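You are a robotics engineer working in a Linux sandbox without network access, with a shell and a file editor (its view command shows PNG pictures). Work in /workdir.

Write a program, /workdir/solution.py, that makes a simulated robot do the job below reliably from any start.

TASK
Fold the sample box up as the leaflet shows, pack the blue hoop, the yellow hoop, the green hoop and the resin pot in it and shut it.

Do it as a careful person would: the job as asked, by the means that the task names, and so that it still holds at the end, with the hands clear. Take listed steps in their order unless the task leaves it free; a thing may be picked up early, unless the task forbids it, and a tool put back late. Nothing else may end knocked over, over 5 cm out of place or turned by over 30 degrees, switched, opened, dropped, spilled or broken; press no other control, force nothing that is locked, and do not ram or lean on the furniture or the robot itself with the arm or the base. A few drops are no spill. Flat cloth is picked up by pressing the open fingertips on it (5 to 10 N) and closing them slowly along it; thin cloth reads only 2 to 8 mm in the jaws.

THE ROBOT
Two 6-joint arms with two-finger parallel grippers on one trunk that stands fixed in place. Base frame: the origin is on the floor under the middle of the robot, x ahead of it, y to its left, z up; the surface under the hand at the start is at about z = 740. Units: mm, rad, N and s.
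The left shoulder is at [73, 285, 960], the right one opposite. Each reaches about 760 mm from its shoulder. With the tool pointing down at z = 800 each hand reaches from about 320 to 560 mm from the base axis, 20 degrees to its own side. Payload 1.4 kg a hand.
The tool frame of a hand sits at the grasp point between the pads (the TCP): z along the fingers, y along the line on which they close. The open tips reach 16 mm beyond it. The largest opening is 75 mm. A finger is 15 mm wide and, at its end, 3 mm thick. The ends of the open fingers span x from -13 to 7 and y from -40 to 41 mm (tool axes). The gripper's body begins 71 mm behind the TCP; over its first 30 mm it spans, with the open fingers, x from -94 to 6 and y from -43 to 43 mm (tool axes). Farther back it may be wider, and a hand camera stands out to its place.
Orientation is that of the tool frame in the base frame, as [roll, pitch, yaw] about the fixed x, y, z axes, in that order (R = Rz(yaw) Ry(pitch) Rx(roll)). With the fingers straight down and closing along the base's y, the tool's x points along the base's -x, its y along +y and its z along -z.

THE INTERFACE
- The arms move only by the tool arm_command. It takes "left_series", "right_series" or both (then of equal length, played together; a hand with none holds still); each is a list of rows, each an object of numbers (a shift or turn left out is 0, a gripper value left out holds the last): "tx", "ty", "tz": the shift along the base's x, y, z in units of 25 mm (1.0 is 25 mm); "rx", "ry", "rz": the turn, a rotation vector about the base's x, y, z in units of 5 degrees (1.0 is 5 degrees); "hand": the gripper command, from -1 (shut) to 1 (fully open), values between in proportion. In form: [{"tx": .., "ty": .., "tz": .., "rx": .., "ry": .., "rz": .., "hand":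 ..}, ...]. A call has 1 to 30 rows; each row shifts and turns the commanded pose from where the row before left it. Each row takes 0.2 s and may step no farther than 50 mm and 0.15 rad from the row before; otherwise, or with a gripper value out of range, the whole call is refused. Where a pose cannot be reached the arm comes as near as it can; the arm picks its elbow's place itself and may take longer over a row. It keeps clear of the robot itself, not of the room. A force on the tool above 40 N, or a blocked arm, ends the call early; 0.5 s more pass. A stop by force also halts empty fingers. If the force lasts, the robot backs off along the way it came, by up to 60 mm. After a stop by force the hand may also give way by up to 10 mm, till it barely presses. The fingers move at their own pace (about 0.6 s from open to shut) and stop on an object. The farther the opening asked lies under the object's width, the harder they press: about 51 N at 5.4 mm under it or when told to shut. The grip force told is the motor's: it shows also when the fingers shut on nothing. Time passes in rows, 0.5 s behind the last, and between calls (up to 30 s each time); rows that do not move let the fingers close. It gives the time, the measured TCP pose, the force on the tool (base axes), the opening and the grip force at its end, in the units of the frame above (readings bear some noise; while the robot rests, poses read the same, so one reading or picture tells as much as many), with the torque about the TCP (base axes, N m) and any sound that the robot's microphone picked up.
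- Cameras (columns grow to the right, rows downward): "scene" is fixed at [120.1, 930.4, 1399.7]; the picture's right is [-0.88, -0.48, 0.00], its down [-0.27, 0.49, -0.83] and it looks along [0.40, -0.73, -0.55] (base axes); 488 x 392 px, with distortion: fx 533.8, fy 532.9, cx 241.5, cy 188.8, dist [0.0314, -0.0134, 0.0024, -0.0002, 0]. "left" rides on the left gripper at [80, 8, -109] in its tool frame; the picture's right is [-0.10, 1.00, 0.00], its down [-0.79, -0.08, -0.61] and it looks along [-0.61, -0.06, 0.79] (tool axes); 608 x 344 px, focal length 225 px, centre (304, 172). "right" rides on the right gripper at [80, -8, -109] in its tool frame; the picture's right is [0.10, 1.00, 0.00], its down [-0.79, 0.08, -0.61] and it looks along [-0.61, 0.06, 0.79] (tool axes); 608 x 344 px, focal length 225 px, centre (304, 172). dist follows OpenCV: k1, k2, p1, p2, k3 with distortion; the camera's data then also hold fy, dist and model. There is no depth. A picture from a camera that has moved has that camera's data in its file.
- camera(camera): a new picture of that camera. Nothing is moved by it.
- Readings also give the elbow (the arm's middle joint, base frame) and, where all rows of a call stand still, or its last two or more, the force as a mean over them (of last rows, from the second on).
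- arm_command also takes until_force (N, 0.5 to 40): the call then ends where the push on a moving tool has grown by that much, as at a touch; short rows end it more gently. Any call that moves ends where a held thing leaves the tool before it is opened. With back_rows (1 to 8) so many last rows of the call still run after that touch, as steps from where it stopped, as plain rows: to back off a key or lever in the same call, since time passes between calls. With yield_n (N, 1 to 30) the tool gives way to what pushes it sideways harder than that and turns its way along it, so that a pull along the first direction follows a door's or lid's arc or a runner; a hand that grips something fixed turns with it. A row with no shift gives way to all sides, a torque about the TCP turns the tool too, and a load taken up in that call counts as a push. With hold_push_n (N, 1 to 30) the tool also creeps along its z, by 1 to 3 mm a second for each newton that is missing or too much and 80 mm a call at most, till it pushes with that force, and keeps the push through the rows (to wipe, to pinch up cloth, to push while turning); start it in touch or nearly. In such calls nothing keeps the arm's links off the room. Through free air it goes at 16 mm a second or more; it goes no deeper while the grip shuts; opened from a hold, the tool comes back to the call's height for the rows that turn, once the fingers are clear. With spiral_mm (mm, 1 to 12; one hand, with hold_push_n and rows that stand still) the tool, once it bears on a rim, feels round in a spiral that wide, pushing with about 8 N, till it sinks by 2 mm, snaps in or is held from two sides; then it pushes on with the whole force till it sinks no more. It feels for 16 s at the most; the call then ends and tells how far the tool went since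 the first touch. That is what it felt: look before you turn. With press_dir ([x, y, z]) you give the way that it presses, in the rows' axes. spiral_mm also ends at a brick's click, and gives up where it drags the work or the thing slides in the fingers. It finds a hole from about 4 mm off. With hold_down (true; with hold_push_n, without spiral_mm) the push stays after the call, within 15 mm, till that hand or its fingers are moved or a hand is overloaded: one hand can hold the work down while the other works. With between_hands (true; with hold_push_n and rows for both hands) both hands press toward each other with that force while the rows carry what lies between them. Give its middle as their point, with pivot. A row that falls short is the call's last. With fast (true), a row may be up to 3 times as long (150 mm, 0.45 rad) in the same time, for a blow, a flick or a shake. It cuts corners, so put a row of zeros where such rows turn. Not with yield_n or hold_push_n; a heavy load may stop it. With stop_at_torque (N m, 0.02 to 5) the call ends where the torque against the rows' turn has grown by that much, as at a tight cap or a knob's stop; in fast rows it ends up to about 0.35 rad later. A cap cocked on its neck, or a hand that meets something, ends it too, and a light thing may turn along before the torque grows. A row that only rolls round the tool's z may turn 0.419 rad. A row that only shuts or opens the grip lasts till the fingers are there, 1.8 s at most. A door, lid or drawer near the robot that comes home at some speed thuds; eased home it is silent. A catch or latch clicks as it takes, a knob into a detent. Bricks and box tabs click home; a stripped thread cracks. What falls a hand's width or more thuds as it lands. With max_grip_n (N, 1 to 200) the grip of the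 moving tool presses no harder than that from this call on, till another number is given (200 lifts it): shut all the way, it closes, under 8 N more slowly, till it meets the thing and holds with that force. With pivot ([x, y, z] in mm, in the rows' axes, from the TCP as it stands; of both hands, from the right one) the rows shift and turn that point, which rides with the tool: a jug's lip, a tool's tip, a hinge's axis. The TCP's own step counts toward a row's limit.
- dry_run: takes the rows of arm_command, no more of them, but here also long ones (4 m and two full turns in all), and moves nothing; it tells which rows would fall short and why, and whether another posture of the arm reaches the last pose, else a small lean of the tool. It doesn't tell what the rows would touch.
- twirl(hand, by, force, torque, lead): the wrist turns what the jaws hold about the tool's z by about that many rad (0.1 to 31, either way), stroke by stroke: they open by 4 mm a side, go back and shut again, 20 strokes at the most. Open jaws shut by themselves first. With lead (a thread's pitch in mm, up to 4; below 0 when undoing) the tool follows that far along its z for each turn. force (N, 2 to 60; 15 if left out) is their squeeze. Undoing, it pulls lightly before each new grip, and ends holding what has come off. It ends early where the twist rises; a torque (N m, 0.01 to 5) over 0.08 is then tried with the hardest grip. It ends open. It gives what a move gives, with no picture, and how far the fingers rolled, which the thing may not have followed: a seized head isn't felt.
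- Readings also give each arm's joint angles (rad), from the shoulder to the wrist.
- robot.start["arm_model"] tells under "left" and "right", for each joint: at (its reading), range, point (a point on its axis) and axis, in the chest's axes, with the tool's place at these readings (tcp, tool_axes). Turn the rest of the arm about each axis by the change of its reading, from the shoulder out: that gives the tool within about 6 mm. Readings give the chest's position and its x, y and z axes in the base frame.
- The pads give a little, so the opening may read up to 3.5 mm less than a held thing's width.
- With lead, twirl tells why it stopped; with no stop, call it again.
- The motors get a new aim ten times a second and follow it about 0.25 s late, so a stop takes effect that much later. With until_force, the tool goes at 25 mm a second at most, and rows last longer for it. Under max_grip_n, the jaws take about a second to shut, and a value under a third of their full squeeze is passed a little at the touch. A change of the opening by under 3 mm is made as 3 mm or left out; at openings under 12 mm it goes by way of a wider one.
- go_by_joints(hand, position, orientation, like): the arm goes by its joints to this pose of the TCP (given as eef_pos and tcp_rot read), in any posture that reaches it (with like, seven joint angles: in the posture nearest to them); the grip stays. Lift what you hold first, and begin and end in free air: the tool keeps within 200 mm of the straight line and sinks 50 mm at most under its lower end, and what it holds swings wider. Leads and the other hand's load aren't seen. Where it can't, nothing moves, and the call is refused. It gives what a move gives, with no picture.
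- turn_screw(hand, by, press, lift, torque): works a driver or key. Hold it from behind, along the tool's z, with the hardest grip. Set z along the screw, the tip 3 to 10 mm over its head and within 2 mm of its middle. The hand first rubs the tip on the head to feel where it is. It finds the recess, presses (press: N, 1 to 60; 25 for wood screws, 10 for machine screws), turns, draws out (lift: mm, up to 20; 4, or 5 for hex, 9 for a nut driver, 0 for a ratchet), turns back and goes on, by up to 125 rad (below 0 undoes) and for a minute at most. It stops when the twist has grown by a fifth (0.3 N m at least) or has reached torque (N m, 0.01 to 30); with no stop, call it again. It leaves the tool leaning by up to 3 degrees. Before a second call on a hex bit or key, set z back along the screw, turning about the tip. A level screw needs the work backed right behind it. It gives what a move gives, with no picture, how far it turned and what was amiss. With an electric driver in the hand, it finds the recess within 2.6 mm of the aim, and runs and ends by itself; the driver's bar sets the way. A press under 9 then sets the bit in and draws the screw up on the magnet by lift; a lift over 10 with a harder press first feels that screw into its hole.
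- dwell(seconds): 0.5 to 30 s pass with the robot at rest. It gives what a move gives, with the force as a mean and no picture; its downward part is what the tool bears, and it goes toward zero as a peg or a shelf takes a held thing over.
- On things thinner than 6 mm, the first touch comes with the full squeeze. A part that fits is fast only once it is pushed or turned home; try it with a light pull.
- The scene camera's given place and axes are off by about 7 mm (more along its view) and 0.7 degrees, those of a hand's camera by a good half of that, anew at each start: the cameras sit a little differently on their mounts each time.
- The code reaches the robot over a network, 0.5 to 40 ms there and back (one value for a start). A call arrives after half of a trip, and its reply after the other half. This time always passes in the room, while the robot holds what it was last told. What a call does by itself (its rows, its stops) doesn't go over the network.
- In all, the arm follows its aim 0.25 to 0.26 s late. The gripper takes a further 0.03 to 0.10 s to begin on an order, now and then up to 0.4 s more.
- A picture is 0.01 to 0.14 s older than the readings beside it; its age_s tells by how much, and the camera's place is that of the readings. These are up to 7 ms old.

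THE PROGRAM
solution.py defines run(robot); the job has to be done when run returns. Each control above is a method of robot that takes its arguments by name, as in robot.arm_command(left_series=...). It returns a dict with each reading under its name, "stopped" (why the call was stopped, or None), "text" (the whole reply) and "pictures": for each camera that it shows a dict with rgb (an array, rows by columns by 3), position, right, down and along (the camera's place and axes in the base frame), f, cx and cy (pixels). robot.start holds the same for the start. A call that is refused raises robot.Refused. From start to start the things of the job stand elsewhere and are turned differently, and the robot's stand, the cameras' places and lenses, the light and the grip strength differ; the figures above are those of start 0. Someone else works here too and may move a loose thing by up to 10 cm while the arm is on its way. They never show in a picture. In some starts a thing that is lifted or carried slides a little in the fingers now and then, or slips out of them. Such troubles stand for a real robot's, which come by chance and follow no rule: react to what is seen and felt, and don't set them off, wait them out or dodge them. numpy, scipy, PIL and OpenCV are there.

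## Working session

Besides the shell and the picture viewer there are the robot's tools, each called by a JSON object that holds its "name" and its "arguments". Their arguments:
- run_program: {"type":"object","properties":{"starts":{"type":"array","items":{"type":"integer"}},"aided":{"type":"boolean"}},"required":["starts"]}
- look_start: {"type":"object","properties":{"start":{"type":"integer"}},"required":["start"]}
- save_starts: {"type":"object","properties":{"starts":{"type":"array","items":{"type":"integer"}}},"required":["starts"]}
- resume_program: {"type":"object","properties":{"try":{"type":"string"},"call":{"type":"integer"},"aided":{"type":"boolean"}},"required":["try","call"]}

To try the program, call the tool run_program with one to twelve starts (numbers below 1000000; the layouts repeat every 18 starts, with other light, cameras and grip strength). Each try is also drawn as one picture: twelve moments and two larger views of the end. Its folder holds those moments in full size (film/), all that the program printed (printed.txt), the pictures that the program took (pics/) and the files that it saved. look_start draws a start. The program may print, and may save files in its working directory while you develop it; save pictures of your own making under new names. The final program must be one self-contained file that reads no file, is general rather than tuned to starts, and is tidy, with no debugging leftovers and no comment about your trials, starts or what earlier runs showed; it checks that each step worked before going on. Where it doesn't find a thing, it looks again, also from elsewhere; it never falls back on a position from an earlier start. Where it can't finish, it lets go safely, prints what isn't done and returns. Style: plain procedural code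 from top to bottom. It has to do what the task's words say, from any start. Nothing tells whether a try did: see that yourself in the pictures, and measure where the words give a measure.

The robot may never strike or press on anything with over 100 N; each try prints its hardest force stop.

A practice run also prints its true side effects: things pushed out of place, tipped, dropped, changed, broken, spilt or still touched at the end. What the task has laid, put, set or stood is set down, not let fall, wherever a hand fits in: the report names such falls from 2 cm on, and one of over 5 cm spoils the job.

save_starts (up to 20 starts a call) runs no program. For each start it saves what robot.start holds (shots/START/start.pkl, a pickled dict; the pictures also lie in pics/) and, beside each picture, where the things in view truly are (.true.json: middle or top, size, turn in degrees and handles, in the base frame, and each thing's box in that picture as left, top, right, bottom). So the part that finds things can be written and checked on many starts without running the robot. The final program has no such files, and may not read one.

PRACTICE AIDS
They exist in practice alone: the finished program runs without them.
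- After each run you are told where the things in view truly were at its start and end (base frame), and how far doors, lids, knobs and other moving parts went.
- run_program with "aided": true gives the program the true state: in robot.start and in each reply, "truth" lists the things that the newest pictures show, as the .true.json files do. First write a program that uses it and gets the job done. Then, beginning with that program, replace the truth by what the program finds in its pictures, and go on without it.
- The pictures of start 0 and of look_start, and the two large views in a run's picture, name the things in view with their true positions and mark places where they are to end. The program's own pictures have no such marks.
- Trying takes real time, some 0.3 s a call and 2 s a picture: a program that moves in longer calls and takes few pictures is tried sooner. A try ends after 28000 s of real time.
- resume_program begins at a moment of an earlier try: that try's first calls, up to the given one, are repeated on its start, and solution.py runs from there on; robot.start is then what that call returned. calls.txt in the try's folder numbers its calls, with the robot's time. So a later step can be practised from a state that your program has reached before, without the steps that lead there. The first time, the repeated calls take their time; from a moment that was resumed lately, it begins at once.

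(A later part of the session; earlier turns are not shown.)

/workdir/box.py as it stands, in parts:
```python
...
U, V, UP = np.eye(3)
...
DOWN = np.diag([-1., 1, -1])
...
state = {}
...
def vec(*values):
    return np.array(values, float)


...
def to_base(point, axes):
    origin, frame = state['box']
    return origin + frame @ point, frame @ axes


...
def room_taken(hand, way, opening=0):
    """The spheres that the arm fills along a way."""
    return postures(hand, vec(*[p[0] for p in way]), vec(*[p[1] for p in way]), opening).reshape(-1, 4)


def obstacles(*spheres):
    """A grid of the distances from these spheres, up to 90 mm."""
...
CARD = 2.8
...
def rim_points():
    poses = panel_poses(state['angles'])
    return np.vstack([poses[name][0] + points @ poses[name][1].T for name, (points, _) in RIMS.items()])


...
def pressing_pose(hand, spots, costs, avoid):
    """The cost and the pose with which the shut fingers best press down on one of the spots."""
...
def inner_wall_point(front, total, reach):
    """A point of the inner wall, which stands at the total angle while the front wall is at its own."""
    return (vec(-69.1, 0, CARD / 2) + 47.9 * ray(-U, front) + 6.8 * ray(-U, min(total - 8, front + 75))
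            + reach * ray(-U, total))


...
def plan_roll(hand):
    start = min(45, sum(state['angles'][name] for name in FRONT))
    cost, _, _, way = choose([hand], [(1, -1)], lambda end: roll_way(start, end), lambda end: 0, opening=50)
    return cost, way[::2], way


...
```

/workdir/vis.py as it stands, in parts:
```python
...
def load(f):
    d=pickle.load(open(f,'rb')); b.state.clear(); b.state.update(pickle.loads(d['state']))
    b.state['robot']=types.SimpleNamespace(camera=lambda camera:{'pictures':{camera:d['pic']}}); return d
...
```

{"name": "resume_program", "arguments": {"try": "079_start0", "call": 317, "aided": true}}

```text
start 0: the program ran to its end; ended at 699 s after 54 calls; force stops 0; side effects: none; picture: runs/086_start0/film.png
truly, at the start (base frame, mm): sample box middle [375.0, 17.0, 741.0], turned -80.0 degrees; blue hoop middle [428.0, -212.0, 758.0], turned 169.0 degrees; sample box inside top [377.0, 17.0, 743.0], turned -80.0 degrees; yellow hoop middle [350.0, -197.0, 758.0], turned 169.0 degrees; green hoop middle [413.0, -295.0, 758.0], turned 169.0 degrees; resin pot middle [334.0, -280.0, 759.0], turned 169.0 degrees; sample box front wall middle [283.0, 1.0, 741.0], turned to -0.0 degrees (shut 90.0, open 0.0); sample box wall top middle [256.0, -3.0, 741.0], turned to -0.0 degrees (shut 90.0, open 0.0); sample box inner wall middle [230.0, -8.0, 741.0], turned to -0.0 degrees (shut 90.0, open 0.0); sample box left front ear middle [263.0, 110.0, 741.0], turned to -0.0 degrees (shut 90.0, open 0.0); sample box right front ear middle [300.0, -108.0, 741.0], turned to -0.0 degrees (shut 90.0, open 0.0); sample board middle [381.0, -246.0, 744.0], turned 169.0 degrees; sample box left side middle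 [357.0, 126.0, 741.0], turned to 0.0 degrees (shut 90.0, open 0.0); sample box right side middle [394.0, -92.0, 741.0], turned to 0.0 degrees (shut 90.0, open 0.0); sample box back wall middle [467.0, 33.0, 741.0], turned to -0.0 degrees (shut 90.0, open 0.0); sample box left back ear middle [448.0, 141.0, 741.0], turned to 0.0 degrees (shut 90.0, open 0.0)
truly, at the end (base frame, mm): sample box middle [352.0, -17.0, 742.0], turned -1.0 degrees; blue hoop middle [428.0, -216.0, 758.0], turned 171.0 degrees; sample box inside top [352.0, -15.0, 743.0], turned -1.0 degrees; yellow hoop middle [349.0, -202.0, 758.0], turned 171.0 degrees; green hoop middle [414.0, -298.0, 758.0], turned 171.0 degrees; sample box left back ear middle [293.0, 53.0, 766.0], turned to 83.8 degrees (shut 90.0, open 0.0); sample box left side middle [265.0, -15.0, 766.0], turned to 88.9 degrees (shut 90.0, open 0.0); sample box wall top middle [351.0, -83.0, 790.0], turned to 80.4 degrees (shut 90.0, open 0.0); sample box right back ear middle [415.0, 57.0, 765.0], turned to 69.7 degrees (shut 90.0, open 0.0); sample box inner wall middle [351.0, -79.0, 767.0], turned to 98.6 degrees (shut 90.0, open 0.0); sample box back wall middle [354.0, 77.0, 742.0], turned to -0.0 degrees (shut 90.0, open 0.0); sample box front wall middle [351.0, -86.0, 766.0], turned to 89.5 degrees (shut 90.0, open 0.0); sample box right side middle [439.0, -18.0, 766.0], turned to 90.5 degrees (shut 90.0, open 0.0); sample box lid flap middle [357.0, 248.0, 741.0], turned to 0.0 degrees (shut 90.0, open 0.0); sample box lid middle [356.0, 165.0, 742.0], turned to 0.0 degrees (shut 90.0, open 0.0); sample box left lid wing middle [256.0, 169.0, 742.0], turned to 0.3 degrees (shut 90.0, open 0.0)
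truly, parts that move: sample box front wall turns from 90 (shut) to 0 (open) degrees: -0 at the start, -0 to 91.7 on the way, 89.5 at the end; sample box wall top turns from 90 (shut) to 0 (open) degrees: -0 at the start, -0 to 80.5 on the way, 80.4 at the end; sample box inner wall turns from 90 (shut) to 0 (open) degrees: -0 at the start, -0 to 120.7 on the way, 98.6 at the end; sample box left front ear turns from 90 (shut) to 0 (open) degrees: -0 at the start, -0 to 98.8 on the way, 89.6 at the end; sample box right front ear turns from 90 (shut) to 0 (open) degrees: -0 at the start, -0 to 102.2 on the way, 89.6 at the end; sample box left side turns from 90 (shut) to 0 (open) degrees: 0 at the start, 0 to 89.6 on the way, 88.9 at the end; sample box right side turns from 90 (shut) to 0 (open) degrees: 0 at the start, 0 to 90.5 on the way, 90.5 at the end; sample box back wall turns from 90 (shut) to 0 (open) degrees: -0 at the start, -0.1 to 1.2 on the way, -0 at the end
resume (np.float64(5.206654194582848), '079_start0/slid')
! 330 645s bear_down:1323<seat_tabs:1331 stopped in row 1 (left hand): the held thing left the tool; the commanded pose is now the 
! 353 665s bear_down:1323<seat_tabs:1331 heard: click, click 
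SAVED roll_front_wall call 362 04:16 678s [439.8  74.5 -20.6] fw=90 iw=99 lbe=84 lfe=90 ls=88.9 rbe=70 rfe=90 rs=88.9 wt=80
SAVED bring_lid_within_reach call 371 04:16 699s [368.4 -16.7  89.2] fw=90 iw=99 lbe=84 lfe=90 ls=88.9 rbe=70 rfe=90 rs=90.5 wt=80
```

```bash
cd /workdir; cat runs/086_start0/log.txt | cut -c1-200 | sed 's/lbe=84 //; s/rbe=88 //; s/lfe=90 //; s/rfe=90 //; s/roll_front_wall/RFW/' | grep -v "touch\|travel"
```

```text
CHOOSE plan_roll:1312<hold_box:1118 8 left (-1,)
CHOOSE plan_roll:1312<hold_box:1118 1148 right (-1,)
322 628s press:1108<hold_box:1128 R 5 [ 20.  -45.    3.4] e [-1.1  0.1 -5.5] F [ 1. -3. 24.] o0.0 g39 | iw=3 lfe=86 ls=80.6 rbe=70 rs=82.8 wt=24  
323 629s RFW:1347<run:7 L 3 [-183.8  -51.5   24. ] e [-4.6  2.5 -3. ] F [-0.  0.  1.] o0.0 g35 r [ 1. -3. 24.] | iw=3 lfe=86 ls=80.6 rbe=70 rs=82.8 wt=24  
324 630s RFW:1348<run:7 L 1 [-178.1  -57.1   11.3] e [ 1.3 -1.5  1.1] F [-1.  1.  1.] o0.0 g36 r [ 1. -3. 24.] | iw=3 lfe=86 ls=80.6 rbe=70 rs=82.8 wt=24  
325 634s RFW:1350<run:7 L 17 [-125.4  -57.1   57.1] e [-0.9 -3.   2.1] F [-3. -0. -2.] o0.0 g35 r [ 1. -3. 22.] | fw=22 iw=11 lfe=86 ls=80.6 rbe=70 rs=82.8 wt=54  
326 637s RFW:1350<run:7 L 15 [-64.9 -57.   61.2] e [-3.  -2.8  1.5] F [-4.  2.  3.] o54.6 g0 r [ 0. -3. 24.] | fw=92 iw=14 lfe=99 ls=80.7 rbe=70 rfe=102 rs=82.6 wt=48  
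327 640s RFW:1350<run:7 L 13 [-59.5 -57.   24.9] e [ 0.9 -7.9 14. ] F [-2.  4. 11.] o33.8 g11 r [ 0. -3. 25.] | fw=91 iw=90 lfe=93 ls=84.1 rbe=69 rfe=93 rs=84.1 wt=39  
328 642s RFW:1350<run:7 L 4 [-65.  -57.   22.1] e [ 2.1 -8.4 12.4] F [-4.  2.  8.] o26.0 g10 r [ 1. -3. 23.] | fw=89 iw=99 ls=84.9 rbe=69 rs=84.9 wt=41 tab(-33.3,17.0)
329 643s grip:207<seat_tabs:1330 L 1 [-65.  -57.   22.1] e [-0.9 -8.5 12. ] F [-4.  4. 12.] o17.8 g34 r [ 2. -3. 24.] | fw=90 iw=110 ls=85.8 rbe=69 rs=85.8 wt=44 tab(-42.2,10.4) 
330 645s bear_down:1323<seat_tabs:1331 L 1 [-65.  -57.   20.6] e [-5.4 -9.3 13.9] F [-0. -0.  3.] o9.6 g9 r [ 1. -2.  7.] | fw=90 iw=121 ls=87.7 rbe=68 rs=87.7 wt=55 tab(-60.0,3.9
331 646s bear_down:1323<seat_tabs:1331 L 1 [-70.4 -66.3  31.2] e [-0.5 -0.6  2.6] F [-3.  5. 10.] o9.6 g8 r [ 0. -2.  6.] | fw=90 iw=120 ls=87.7 rbe=68 rs=87.7 wt=56 tab(-60.5,3.8
332 646s bear_down:1323<seat_tabs:1331 L 1 [-70.4 -66.3  29.2] e [-0.8 -0.8  4.1] F [-0.  6. 11.] o9.4 g9 r [ 1. -1.  5.] | fw=90 iw=120 ls=87.8 rbe=68 rs=87.7 wt=57 tab(-60.9,3.7
333 647s bear_down:1323<seat_tabs:1331 L 1 [-70.4 -66.3  27.5] e [-1.  -1.3  4.8] F [-2.  6. 12.] o9.4 g8 r [ 0. -1.  6.] | fw=90 iw=120 ls=87.8 rbe=68 rs=87.8 wt=58 tab(-61.4,3.6
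334 648s bear_down:1323<seat_tabs:1331 L 1 [-70.4 -66.3  25.8] e [-0.9 -1.8  5.1] F [-2.  5. 12.] o9.2 g8 r [ 1. -1.  5.] | fw=90 iw=120 ls=87.8 rbe=68 rs=87.8 wt=58 tab(-61.8,3.5
335 648s bear_down:1323<seat_tabs:1331 L 1 [-70.4 -66.3  24.2] e [-1.3 -2.5  5.2] F [-2.  5. 10.] o9.2 g7 r [ 1. -1.  5.] | fw=90 iw=120 ls=87.8 rbe=68 rs=87.8 wt=59 tab(-62.2,3.4
336 649s bear_down:1323<seat_tabs:1331 L 1 [-70.4 -66.3  22.2] e [-1.2 -3.3  5.7] F [-3.  4. 10.] o9.2 g7 r [ 0. -1.  5.] | fw=90 iw=120 ls=87.9 rbe=68 rs=87.9 wt=60 tab(-62.4,3.4
337 650s bear_down:1323<seat_tabs:1331 L 1 [-70.4 -66.3  20.2] e [-1.3 -3.4  6.1] F [-1.  5. 13.] o9.0 g6 r [1. 0. 4.] | fw=90 iw=119 ls=87.9 rbe=68 rs=87.9 wt=60 tab(-62.3,3.4) 
338 651s bear_down:1323<seat_tabs:1331 L 1 [-70.4 -66.3  18.8] e [-1.4 -3.3  7.1] F [-4.  4. 19.] o9.0 g6 r [ 2. -1.  4.] | fw=90 iw=119 ls=87.9 rbe=68 rs=87.9 wt=60 tab(-62.5,3.3
339 651s bear_down:1323<seat_tabs:1331 L 1 [-70.4 -66.3  17.8] e [-1.4 -3.3  8. ] F [-3.  4. 19.] o9.0 g5 r [ 1. -2.  5.] | fw=90 iw=119 ls=88.0 rbe=68 rs=88.0 wt=61 tab(-62.6,3.3
340 653s grip:207<seat_tabs:1332 L 1 [-70.4 -66.3  17.8] e [ 0.2 -1.8  4.6] F [-4. -0. 17.] o12.6 g0 r [ 0. -1.  4.] | fw=90 iw=107 ls=88.3 rbe=68 rs=88.3 wt=68 tab(-58.6,2.6) 
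341 653s bear_down:1323<seat_tabs:1333 L 1 [-70.4 -66.3  16. ] e [ 0.3 -1.3  5.9] F [-5. -1. 22.] o12.6 g0 r [ 0. -1.  4.] | fw=91 iw=107 lfe=91 ls=88.3 rbe=68 rs=88.3 wt=69 tab(-58.7,2.
342 654s bear_down:1323<seat_tabs:1333 L 1 [-70.4 -66.3  15. ] e [-0.1 -1.5  7. ] F [-3. -1. 23.] o12.6 g0 r [ 1. -1.  4.] | fw=91 iw=107 lfe=91 ls=88.3 rbe=68 rs=88.3 wt=69 tab(-58.7,2.
343 655s bear_down:1323<seat_tabs:1333 L 1 [-70.4 -66.3  14. ] e [-0.3 -1.5  7.8] F [-3. -1. 25.] o12.6 g0 r [ 0. -1.  4.] | fw=91 iw=107 lfe=91 ls=88.3 rbe=68 rs=88.3 wt=69 tab(-58.6,2.
344 656s bear_down:1323<seat_tabs:1333 L 1 [-70.4 -66.3  13. ] e [-0.  -1.3  8.1] F [-6. -0. 30.] o12.4 g0 r [0. 0. 4.] | fw=91 iw=107 lfe=91 ls=88.3 rbe=68 rs=88.3 wt=69 tab(-58.6,2.5) 
345 657s seat_tabs:1334<RFW:1351 L 3 [-65.  -57.   22.1] e [-2.4 -1.7 -0.3] F [ 0. -2.  0.] o13.2 g2 r [-0. -0.  4.] | fw=90 iw=112 ls=87.9 rbe=67 rs=88.0 wt=61 tab(-5
346 659s grip:207<seat_tabs:1330 L 1 [-65.  -57.   22.1] e [-3.4 -0.9 -0.2] F [ 2. -2.  0.] o8.8 g12 r [1. 1. 2.] | fw=90 iw=118 ls=88.0 rbe=67 rs=88.0 wt=61 tab(-62.7,3.2) 
347 660s bear_down:1323<seat_tabs:1331 L 1 [-65.  -57.   18.1] e [-3.6 -1.8  1. ] F [-1.  2.  8.] o8.8 g12 r [-0.  0.  2.] | fw=90 iw=118 ls=88.0 rbe=68 rs=88.0 wt=62 tab(-62.8,3.
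348 661s bear_down:1323<seat_tabs:1331 L 1 [-65.  -57.   14.8] e [-3.6 -2.7  1.8] F [-2.  1.  8.] o9.2 g4 r [0. 1. 2.] | fw=90 iw=118 ls=88.0 rbe=69 rs=88.0 wt=61 tab(-62.7,3.2) 
349 662s bear_down:1323<seat_tabs:1331 L 1 [-65.  -57.   11.5] e [-3.9 -3.   3.8] F [-2.  1. 17.] o9.2 g5 r [1. 0. 2.] | fw=90 iw=116 ls=88.1 rbe=69 rs=88.1 wt=64 tab(-62.7,3.0) 
350 662s bear_down:1323<seat_tabs:1331 L 1 [-65. -57.  10.] e [-3.8 -2.5  4.8] F [-4.  1. 18.] o9.2 g5 r [0. 0. 3.] | fw=90 iw=113 ls=88.2 rbe=69 rs=88.2 wt=67 tab(-62.7,2.6) 
351 663s bear_down:1323<seat_tabs:1331 L 1 [-65.  -57.    8.8] e [-4.1 -2.6  5.4] F [-2.  1. 20.] o9.4 g5 r [ 1. -1.  2.] | fw=90 iw=109 ls=88.4 rbe=69 rs=88.4 wt=71 tab(-62.7,2.2
352 664s bear_down:1323<seat_tabs:1331 L 1 [-65.  -57.    7.8] e [-3.9 -2.2  5.8] F [-4.  1. 20.] o9.4 g6 r [1. 1. 2.] | fw=90 iw=104 ls=88.7 rbe=69 rs=88.7 wt=76 tab(-62.7,1.6) 
353 665s bear_down:1323<seat_tabs:1331 L 1 [-65.  -57.    6.8] e [-3.7 -2.   6.3] F [-4.  0. 21.] o9.4 g6 r [1. 1. 4.] | fw=90 iw=101 ls=88.8 rbe=69 rs=88.8 wt=80 tab(-62.8,1.2) h
354 666s grip:207<seat_tabs:1332 L 1 [-65.  -57.    6.8] e [-3.5 -0.5  3.4] F [-6. -2. 21.] o12.8 g0 r [0. 0. 3.] | fw=91 iw=99 ls=88.9 rbe=69 rs=88.9 wt=80 tab(-61.6,1.1) 
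355 667s seat_tabs:1334<RFW:1351 L 4 [-65.  -57.   22.1] e [-1.   1.4 -3.7] F [ 1. -0. -1.] o13.4 g0 r [-0. -0.  4.] | fw=90 iw=99 ls=88.9 rbe=68 rs=88.9 wt=80 tab(-61
356 668s grip:207<RFW:1352 L 1 [-65.  -57.   22.1] e [-2.1  1.5 -2.6] F [ 1.  0. -1.] o30.4 g0 r [ 0. -0.  3.] | fw=90 iw=99 ls=88.9 rbe=68 rs=88.9 wt=80 tab(-61.5,1.2
357 670s rise:324<RFW:1353 L 4 [-65. -57. 110.] e [ 2.8  1.3 -2.7] F [-1. -0. -1.] o30.4 g0 r [-0. -0.  4.] | fw=90 iw=99 ls=88.9 rbe=68 rs=88.9 wt=80 tab(-61.5,1.2) 
358 672s let_go:350<release_and_look:1133 R 10 [ 20.2 -39.5  75. ] e [-4.4 21.5 24.1] F [ 1.  1. -0.] o0.0 g39 | fw=90 iw=99 ls=88.9 rbe=70 rs=88.9 wt=80 tab(-61.5,1.2) 
359 673s rise:324<park:336 R 2 [ 20.2 -39.5 110. ] e [-5.   8.8  9.5] F [-0.  1. -1.] o0.0 g39 | fw=90 iw=99 ls=88.9 rbe=70 rs=88.9 wt=80 tab(-61.5,1.2) 
362 LOOK l observe:858<release_and_look:1135 True 217 1.00 [439.8  74.5 -20.6] err [-2.1 -1.5 -0.4] wt=90/80 iw=90/99 rbe=90/70
SAVED RFW call 362 04:16 678s [439.8  74.5 -20.6] fw=90 iw=99 ls=88.9 rbe=70 rs=88.9 wt=80
CHOOSE carry:1052<slide_box:1072 2 right (-1, -25, 1, 0)
365 685s carry:1056<slide_box:1072 R 4 [-25.  -86.5  29. ] e [ 0.7 -0.4  0.2] F [-0. -1.  1.] o40.0 g0 | fw=90 iw=99 ls=88.9 rbe=70 rs=88.9 wt=80 tab(-61.5,1.2) 
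366 688s grip:207<carry:1057 R 1 [-25.  -86.5  29. ] e [ 1.5  1.7 -1.2] F [0. 0. 1.] o2.4 g20 | fw=90 iw=99 ls=88.9 rbe=70 rs=89.4 wt=80 tab(-61.5,1.2) 
367 695s carry:1058<slide_box:1072 R 30 [  53.  -107.8   29. ] e [0.8 0.5 1.2] F [-1. -2. -0.] o2.4 g20 | bw=1 fw=90 iw=99 ls=88.9 rbe=70 rs=90.5 wt=80 tab(-61.5,1.2) 
368 696s grip:207<carry:1059 R 1 [  53.  -107.8   29. ] e [-0.2 -0.9  1.3] F [-2. -2.  0.] o35.6 g0 | fw=90 iw=99 ls=88.9 rbe=70 rs=90.5 wt=80 tab(-61.5,1.2) 
369 697s carry:1060<slide_box:1072 R 3 [  53.  -107.8   79. ] e [ 2.3  0.3 -0.2] F [-0. -0. -0.] o35.6 g0 | fw=90 iw=99 ls=88.9 rbe=70 rs=90.5 wt=80 tab(-61.5,1.2) 
371 LOOK r observe:858<carry:1063 True 214 1.00 [368.4 -16.7  89.2] err [ 2.8 -0.   0.4] wt=90/80 iw=90/99
SAVED bring_lid_within_reach call 371 04:16 699s [368.4 -16.7  89.2] fw=90 iw=99 ls=88.9 rbe=70 rs=90.5 wt=80
```

```bash
cd /workdir
cat > t11.py <<'EOF'
from box import *
import box as b,pickle
np.set_printoptions(precision=2,suppress=True,linewidth=200)
state.update(pickle.load(open('runs/079_start0/slid.pkl','rb'))[0]); state['locked']={}
swept = [inner_wall_point(90, total, 52) + V * v for total in range(120, 211, 15) for v in range(-84, 85, 12)]
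cost,poses,way=plan_roll('left')
room=room_taken('left',poses,56)
wallp=vec(*[to_base(p,DOWN)[0] for p in (*rim_points(),*swept) if p[2]>30])
for spots in ([vec(u,v,CARD) for u in (20,40) for v in (-45,0,45)],[vec(u,v,CARD) for u in (10,30,50) for v in (-60,-40,-20,0,20)]):
  for r in (-15,-8,0):
    walls=[(*p,r) for p in wallp[::2]]
    c,pose=pressing_pose('right',spots,0,obstacles(room,*walls))
    own=room_taken('right',[pose,(pose[0]+UP*30,pose[1])])
    print(r,round(c),pose[0],pose[1][:,0],pose[1][:,2],'walls',(cdist(own[:,:3],wallp)-own[:,3:]).min().round(),'arm',(cdist(own[:,:3],room[:,:3])-own[:,3:]-room[:,3]).min().round())
EOF
python t11.py
```

```text
-15 34 [ 20.   -45.     5.67] [ 0.05 -0.81 -0.58] [-0.37  0.53 -0.77] walls 8.0 arm 20.0
-8 40 [ 40.   -45.     5.03] [-0.2  -0.86 -0.46] [-0.11  0.49 -0.87] walls 6.0 arm 14.0
0 48 [ 20.   -45.     4.95] [-0.52 -0.77 -0.37] [-0.11  0.49 -0.87] walls 13.0 arm 10.0
-15 33 [ 30.   -40.     5.65] [-0.07 -0.79 -0.61] [-0.22  0.61 -0.77] walls 9.0 arm 19.0
-8 41 [ 10.   -40.     5.52] [-0.27 -0.85 -0.45] [-0.37  0.53 -0.77] walls 12.0 arm 17.0
0 51 [ 30.   -40.     5.03] [-0.35 -0.82 -0.46] [-0.02  0.5  -0.87] walls 16.0 arm 9.0
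```

```bash
cd /workdir && wc src/*.py && cat build.sh && cat hooks.py && cat solution.py
```

```text
  460  2767 20304 src/p1.py
  426  2884 22335 src/p2.py
  121   850  5814 src/p3.py
  259  1722 12275 src/p4.py
   91   632  4259 src/p5.py
   10    26   332 src/p9.py
 1367  8881 65319 total
#!/bin/sh
cd /workdir && cat src/p*.py > box.py && python3 -c "import box"
"""dev only: logging, dumps, checkpoints"""
import sys,pickle,inspect,time,traceback,numpy as np,shutil
import box as b
np.set_printoptions(precision=1,suppress=True,linewidth=220)
H={'n':0,'truth':{},'G':None,'verbose':False}; LOG=open('log.txt','w'); shutil.copy('/workdir/box.py','box_used.py')
def short(n): return ''.join(w[0] for w in n.replace('lid wing','wing').split())
def true_angles(): return {n:t['now'] for n,t in H['truth'].items() if 'now' in t}
def true_pose():
    t=H['truth'].get('sample box')
    if not t: return None
    p=np.r_[t['centre'][:2],t['yaw']+90]
    if H['G'] is not None: e,t0=H['G']; p=np.r_[e[:2]+b.spin(b.UP*(e[2]-t0[2]))[:2,:2]@(p[:2]-t0[:2]),p[2]+e[2]-t0[2]]
    return p
def angs(): return ' '.join(f"{short(n)}={a:.{1 if H.get('fine') and 'side' in n else 0}f}" for n,a in sorted(true_angles().items()) if abs(a)>.5)
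def tab():
    a=true_angles(); f,w,i=[a.get(n,0) for n in ('front wall','wall top','inner wall')]
    p=np.array([-69.1,0,1.4])+47.9*b.ray(-b.U,f)+6.8*b.ray(-b.U,f+w)+49.3*b.ray(-b.U,f+w+i)
    return f'tab({p[0]:.1f},{p[2]:.1f})' if f+w+i>220 else ''
def log(*a,show=False):
    print(*a,file=LOG,flush=True)
    if show or H['verbose']: print(*a)
def caller():
    fs=[f for f in inspect.stack(0) if f.filename.endswith('box.py') or f.filename.endswith('solution.py')]
    fs=[f for f in fs if f.function not in ('command','drive','go','take')]
    return '<'.join(f'{f.function}:{f.lineno}' for f in fs[:2])
class Proxy:
    def __init__(s,r): s.r=r; s.start=r.start; s.Refused=r.Refused; s.note(r.start)
    def note(s,r):
        if 'truth' in r: H['truth'].update({t['name'].replace('sample box ',''):t for t in r['truth']})
    def __getattr__(s,name):
        def f(**kw):
            r=getattr(s.r,name)(**kw); H['n']+=1
            if name=='dry_run': return r
            s.note(r)
            if name=='camera':
                H['pic']=r['pictures'][kw['camera']]; return r
            old=b.state['reply']; b.state['reply']=r; out=[H['n'],f"{r['clock']:.0f}s",caller()]
            for h in b.HANDS:
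                if h+'_series' in kw and 'box' in b.state:
                    p,R=b.where(h); a,Q=b.aim_of(h)
                    out+=[h[0].upper(),len(kw[h+'_series']),a,'e',p-a,'F',(r[h+'_wrist_force']@b.state['box'][1]).round(0),f"o{r[h+'_opening']:.1f} g{r[h+'_grip_force']:.0f}"]
                elif 'box' in b.state and abs(b.state[h]['push']).max()>0: out+=[h[0],(r[h+'_wrist_force']@b.state['box'][1]).round(0)]
            txt=[l[:170] for l in r['text'].split('\n') if 'heard' in l or 'out of reach' in l]
            stop=r['stopped'] or ''; bad=stop and 'as was asked' not in stop
            log(*out,'|',angs(),tab(),*txt,stop[:90] if bad else '')
            if bad or txt: print('!',*out[:3],*txt,stop[:90] if bad else '')
            b.state['reply']=old
            return r
        return f
def snapshot(): return {k:v for k,v in b.state.items() if k not in ('robot','reply')}
_look=b.look
def look(hand):
    names=list(b.state['doubtful'])
    st=pickle.dumps(dict(snapshot(),reply={k:v for k,v in b.state['reply'].items() if k not in ('pictures','truth')})); ok=_look(hand); tp=true_pose(); ta=true_angles()
    pickle.dump(dict(state=st,hand=hand,names=names,pic=H['pic'],pose=tp,angles=ta,things=H['truth']),open(f"look{H['n']:03d}.pkl",'wb'))
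    e=b.box_pose()-tp if tp is not None else 0
    log(H['n'],'LOOK',hand[0],caller(),ok,'%d %.2f'%b.state['support'],b.box_pose(),'err',e,*[f"{short(n)}={a:.0f}/{ta.get(n,0):.0f}" for n,a in b.state['angles'].items() if n in names or abs(a-ta.get(n,a))>4],show=not ok or abs(np.max(abs(e)))>3 or any(abs(b.state['angles'][n]-ta.get(n,0))>6 for n in names))
    if H.get('cheat'):
        b.state['angles'].update({n:(a if abs(a)>.5 else 0.) for n,a in ta.items() if n in b.PANELS and abs(a-b.state['angles'][n])>5})
        if not ok: b.set_box(*tp); b.state['doubtful']=[]
        return True
    return ok
b.look=look
_choose=b.choose
def choose(*a,**k):
    r=_choose(*a,**k); log('CHOOSE',caller(),f'{r[0]:.0f}',*r[1:3],show=False); return r
b.choose=choose
def save(name):
    pickle.dump((snapshot(),H['n'],H['G'],H['truth']),open(name+'.pkl','wb')); log('SAVED',name,'call',H['n'],time.strftime('%H:%M'),f"{b.state['reply']['clock']:.0f}s",b.box_pose(),angs(),show=True)
def start(robot,saved=None,**opts):
    H.update(opts); b.begin(Proxy(robot))
    if saved:
        st,H['n'],H['G'],t=pickle.load(open('/workdir/runs/'+saved+'.pkl','rb')); b.state.update(st); H['truth']={**t,**H['truth']}
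def steps(*names):
    for n in names:
        try: getattr(b,n)()
        except Exception: print(traceback.format_exc(limit=-2)); return False
        if n=='find_blank' and H['truth']:
            tp=true_pose(); H['G']=(b.box_pose(),tp); log('frame',b.box_pose()-tp,*b.state['errors'].values())
        save(n)
    return True
def which(robot,run,step):
    """the checkpoint of this run (any start) whose clock fits best"""
    import glob,os
    c=[]
    for f in glob.glob(f'/workdir/runs/{run}*/{step}.pkl'):
        st=pickle.load(open(f,'rb'))[0]
        c.append((sum(np.linalg.norm(st[h]['command'][0]-robot.start[h+'_eef_pos']) for h in b.HANDS),f[len('/workdir/runs/'):-4]))
    print('resume',min(c)); assert min(c)[0]<70; return min(c)[1]
import sys; sys.path.insert(0,'/workdir')
from hooks import *
from box import *
def run(robot):
    start(robot,saved=which(robot,'079','slid'),cheat=True,fine=True)
    state.setdefault('first x',389)
    steps('roll_front_wall','bring_lid_within_reach')
```

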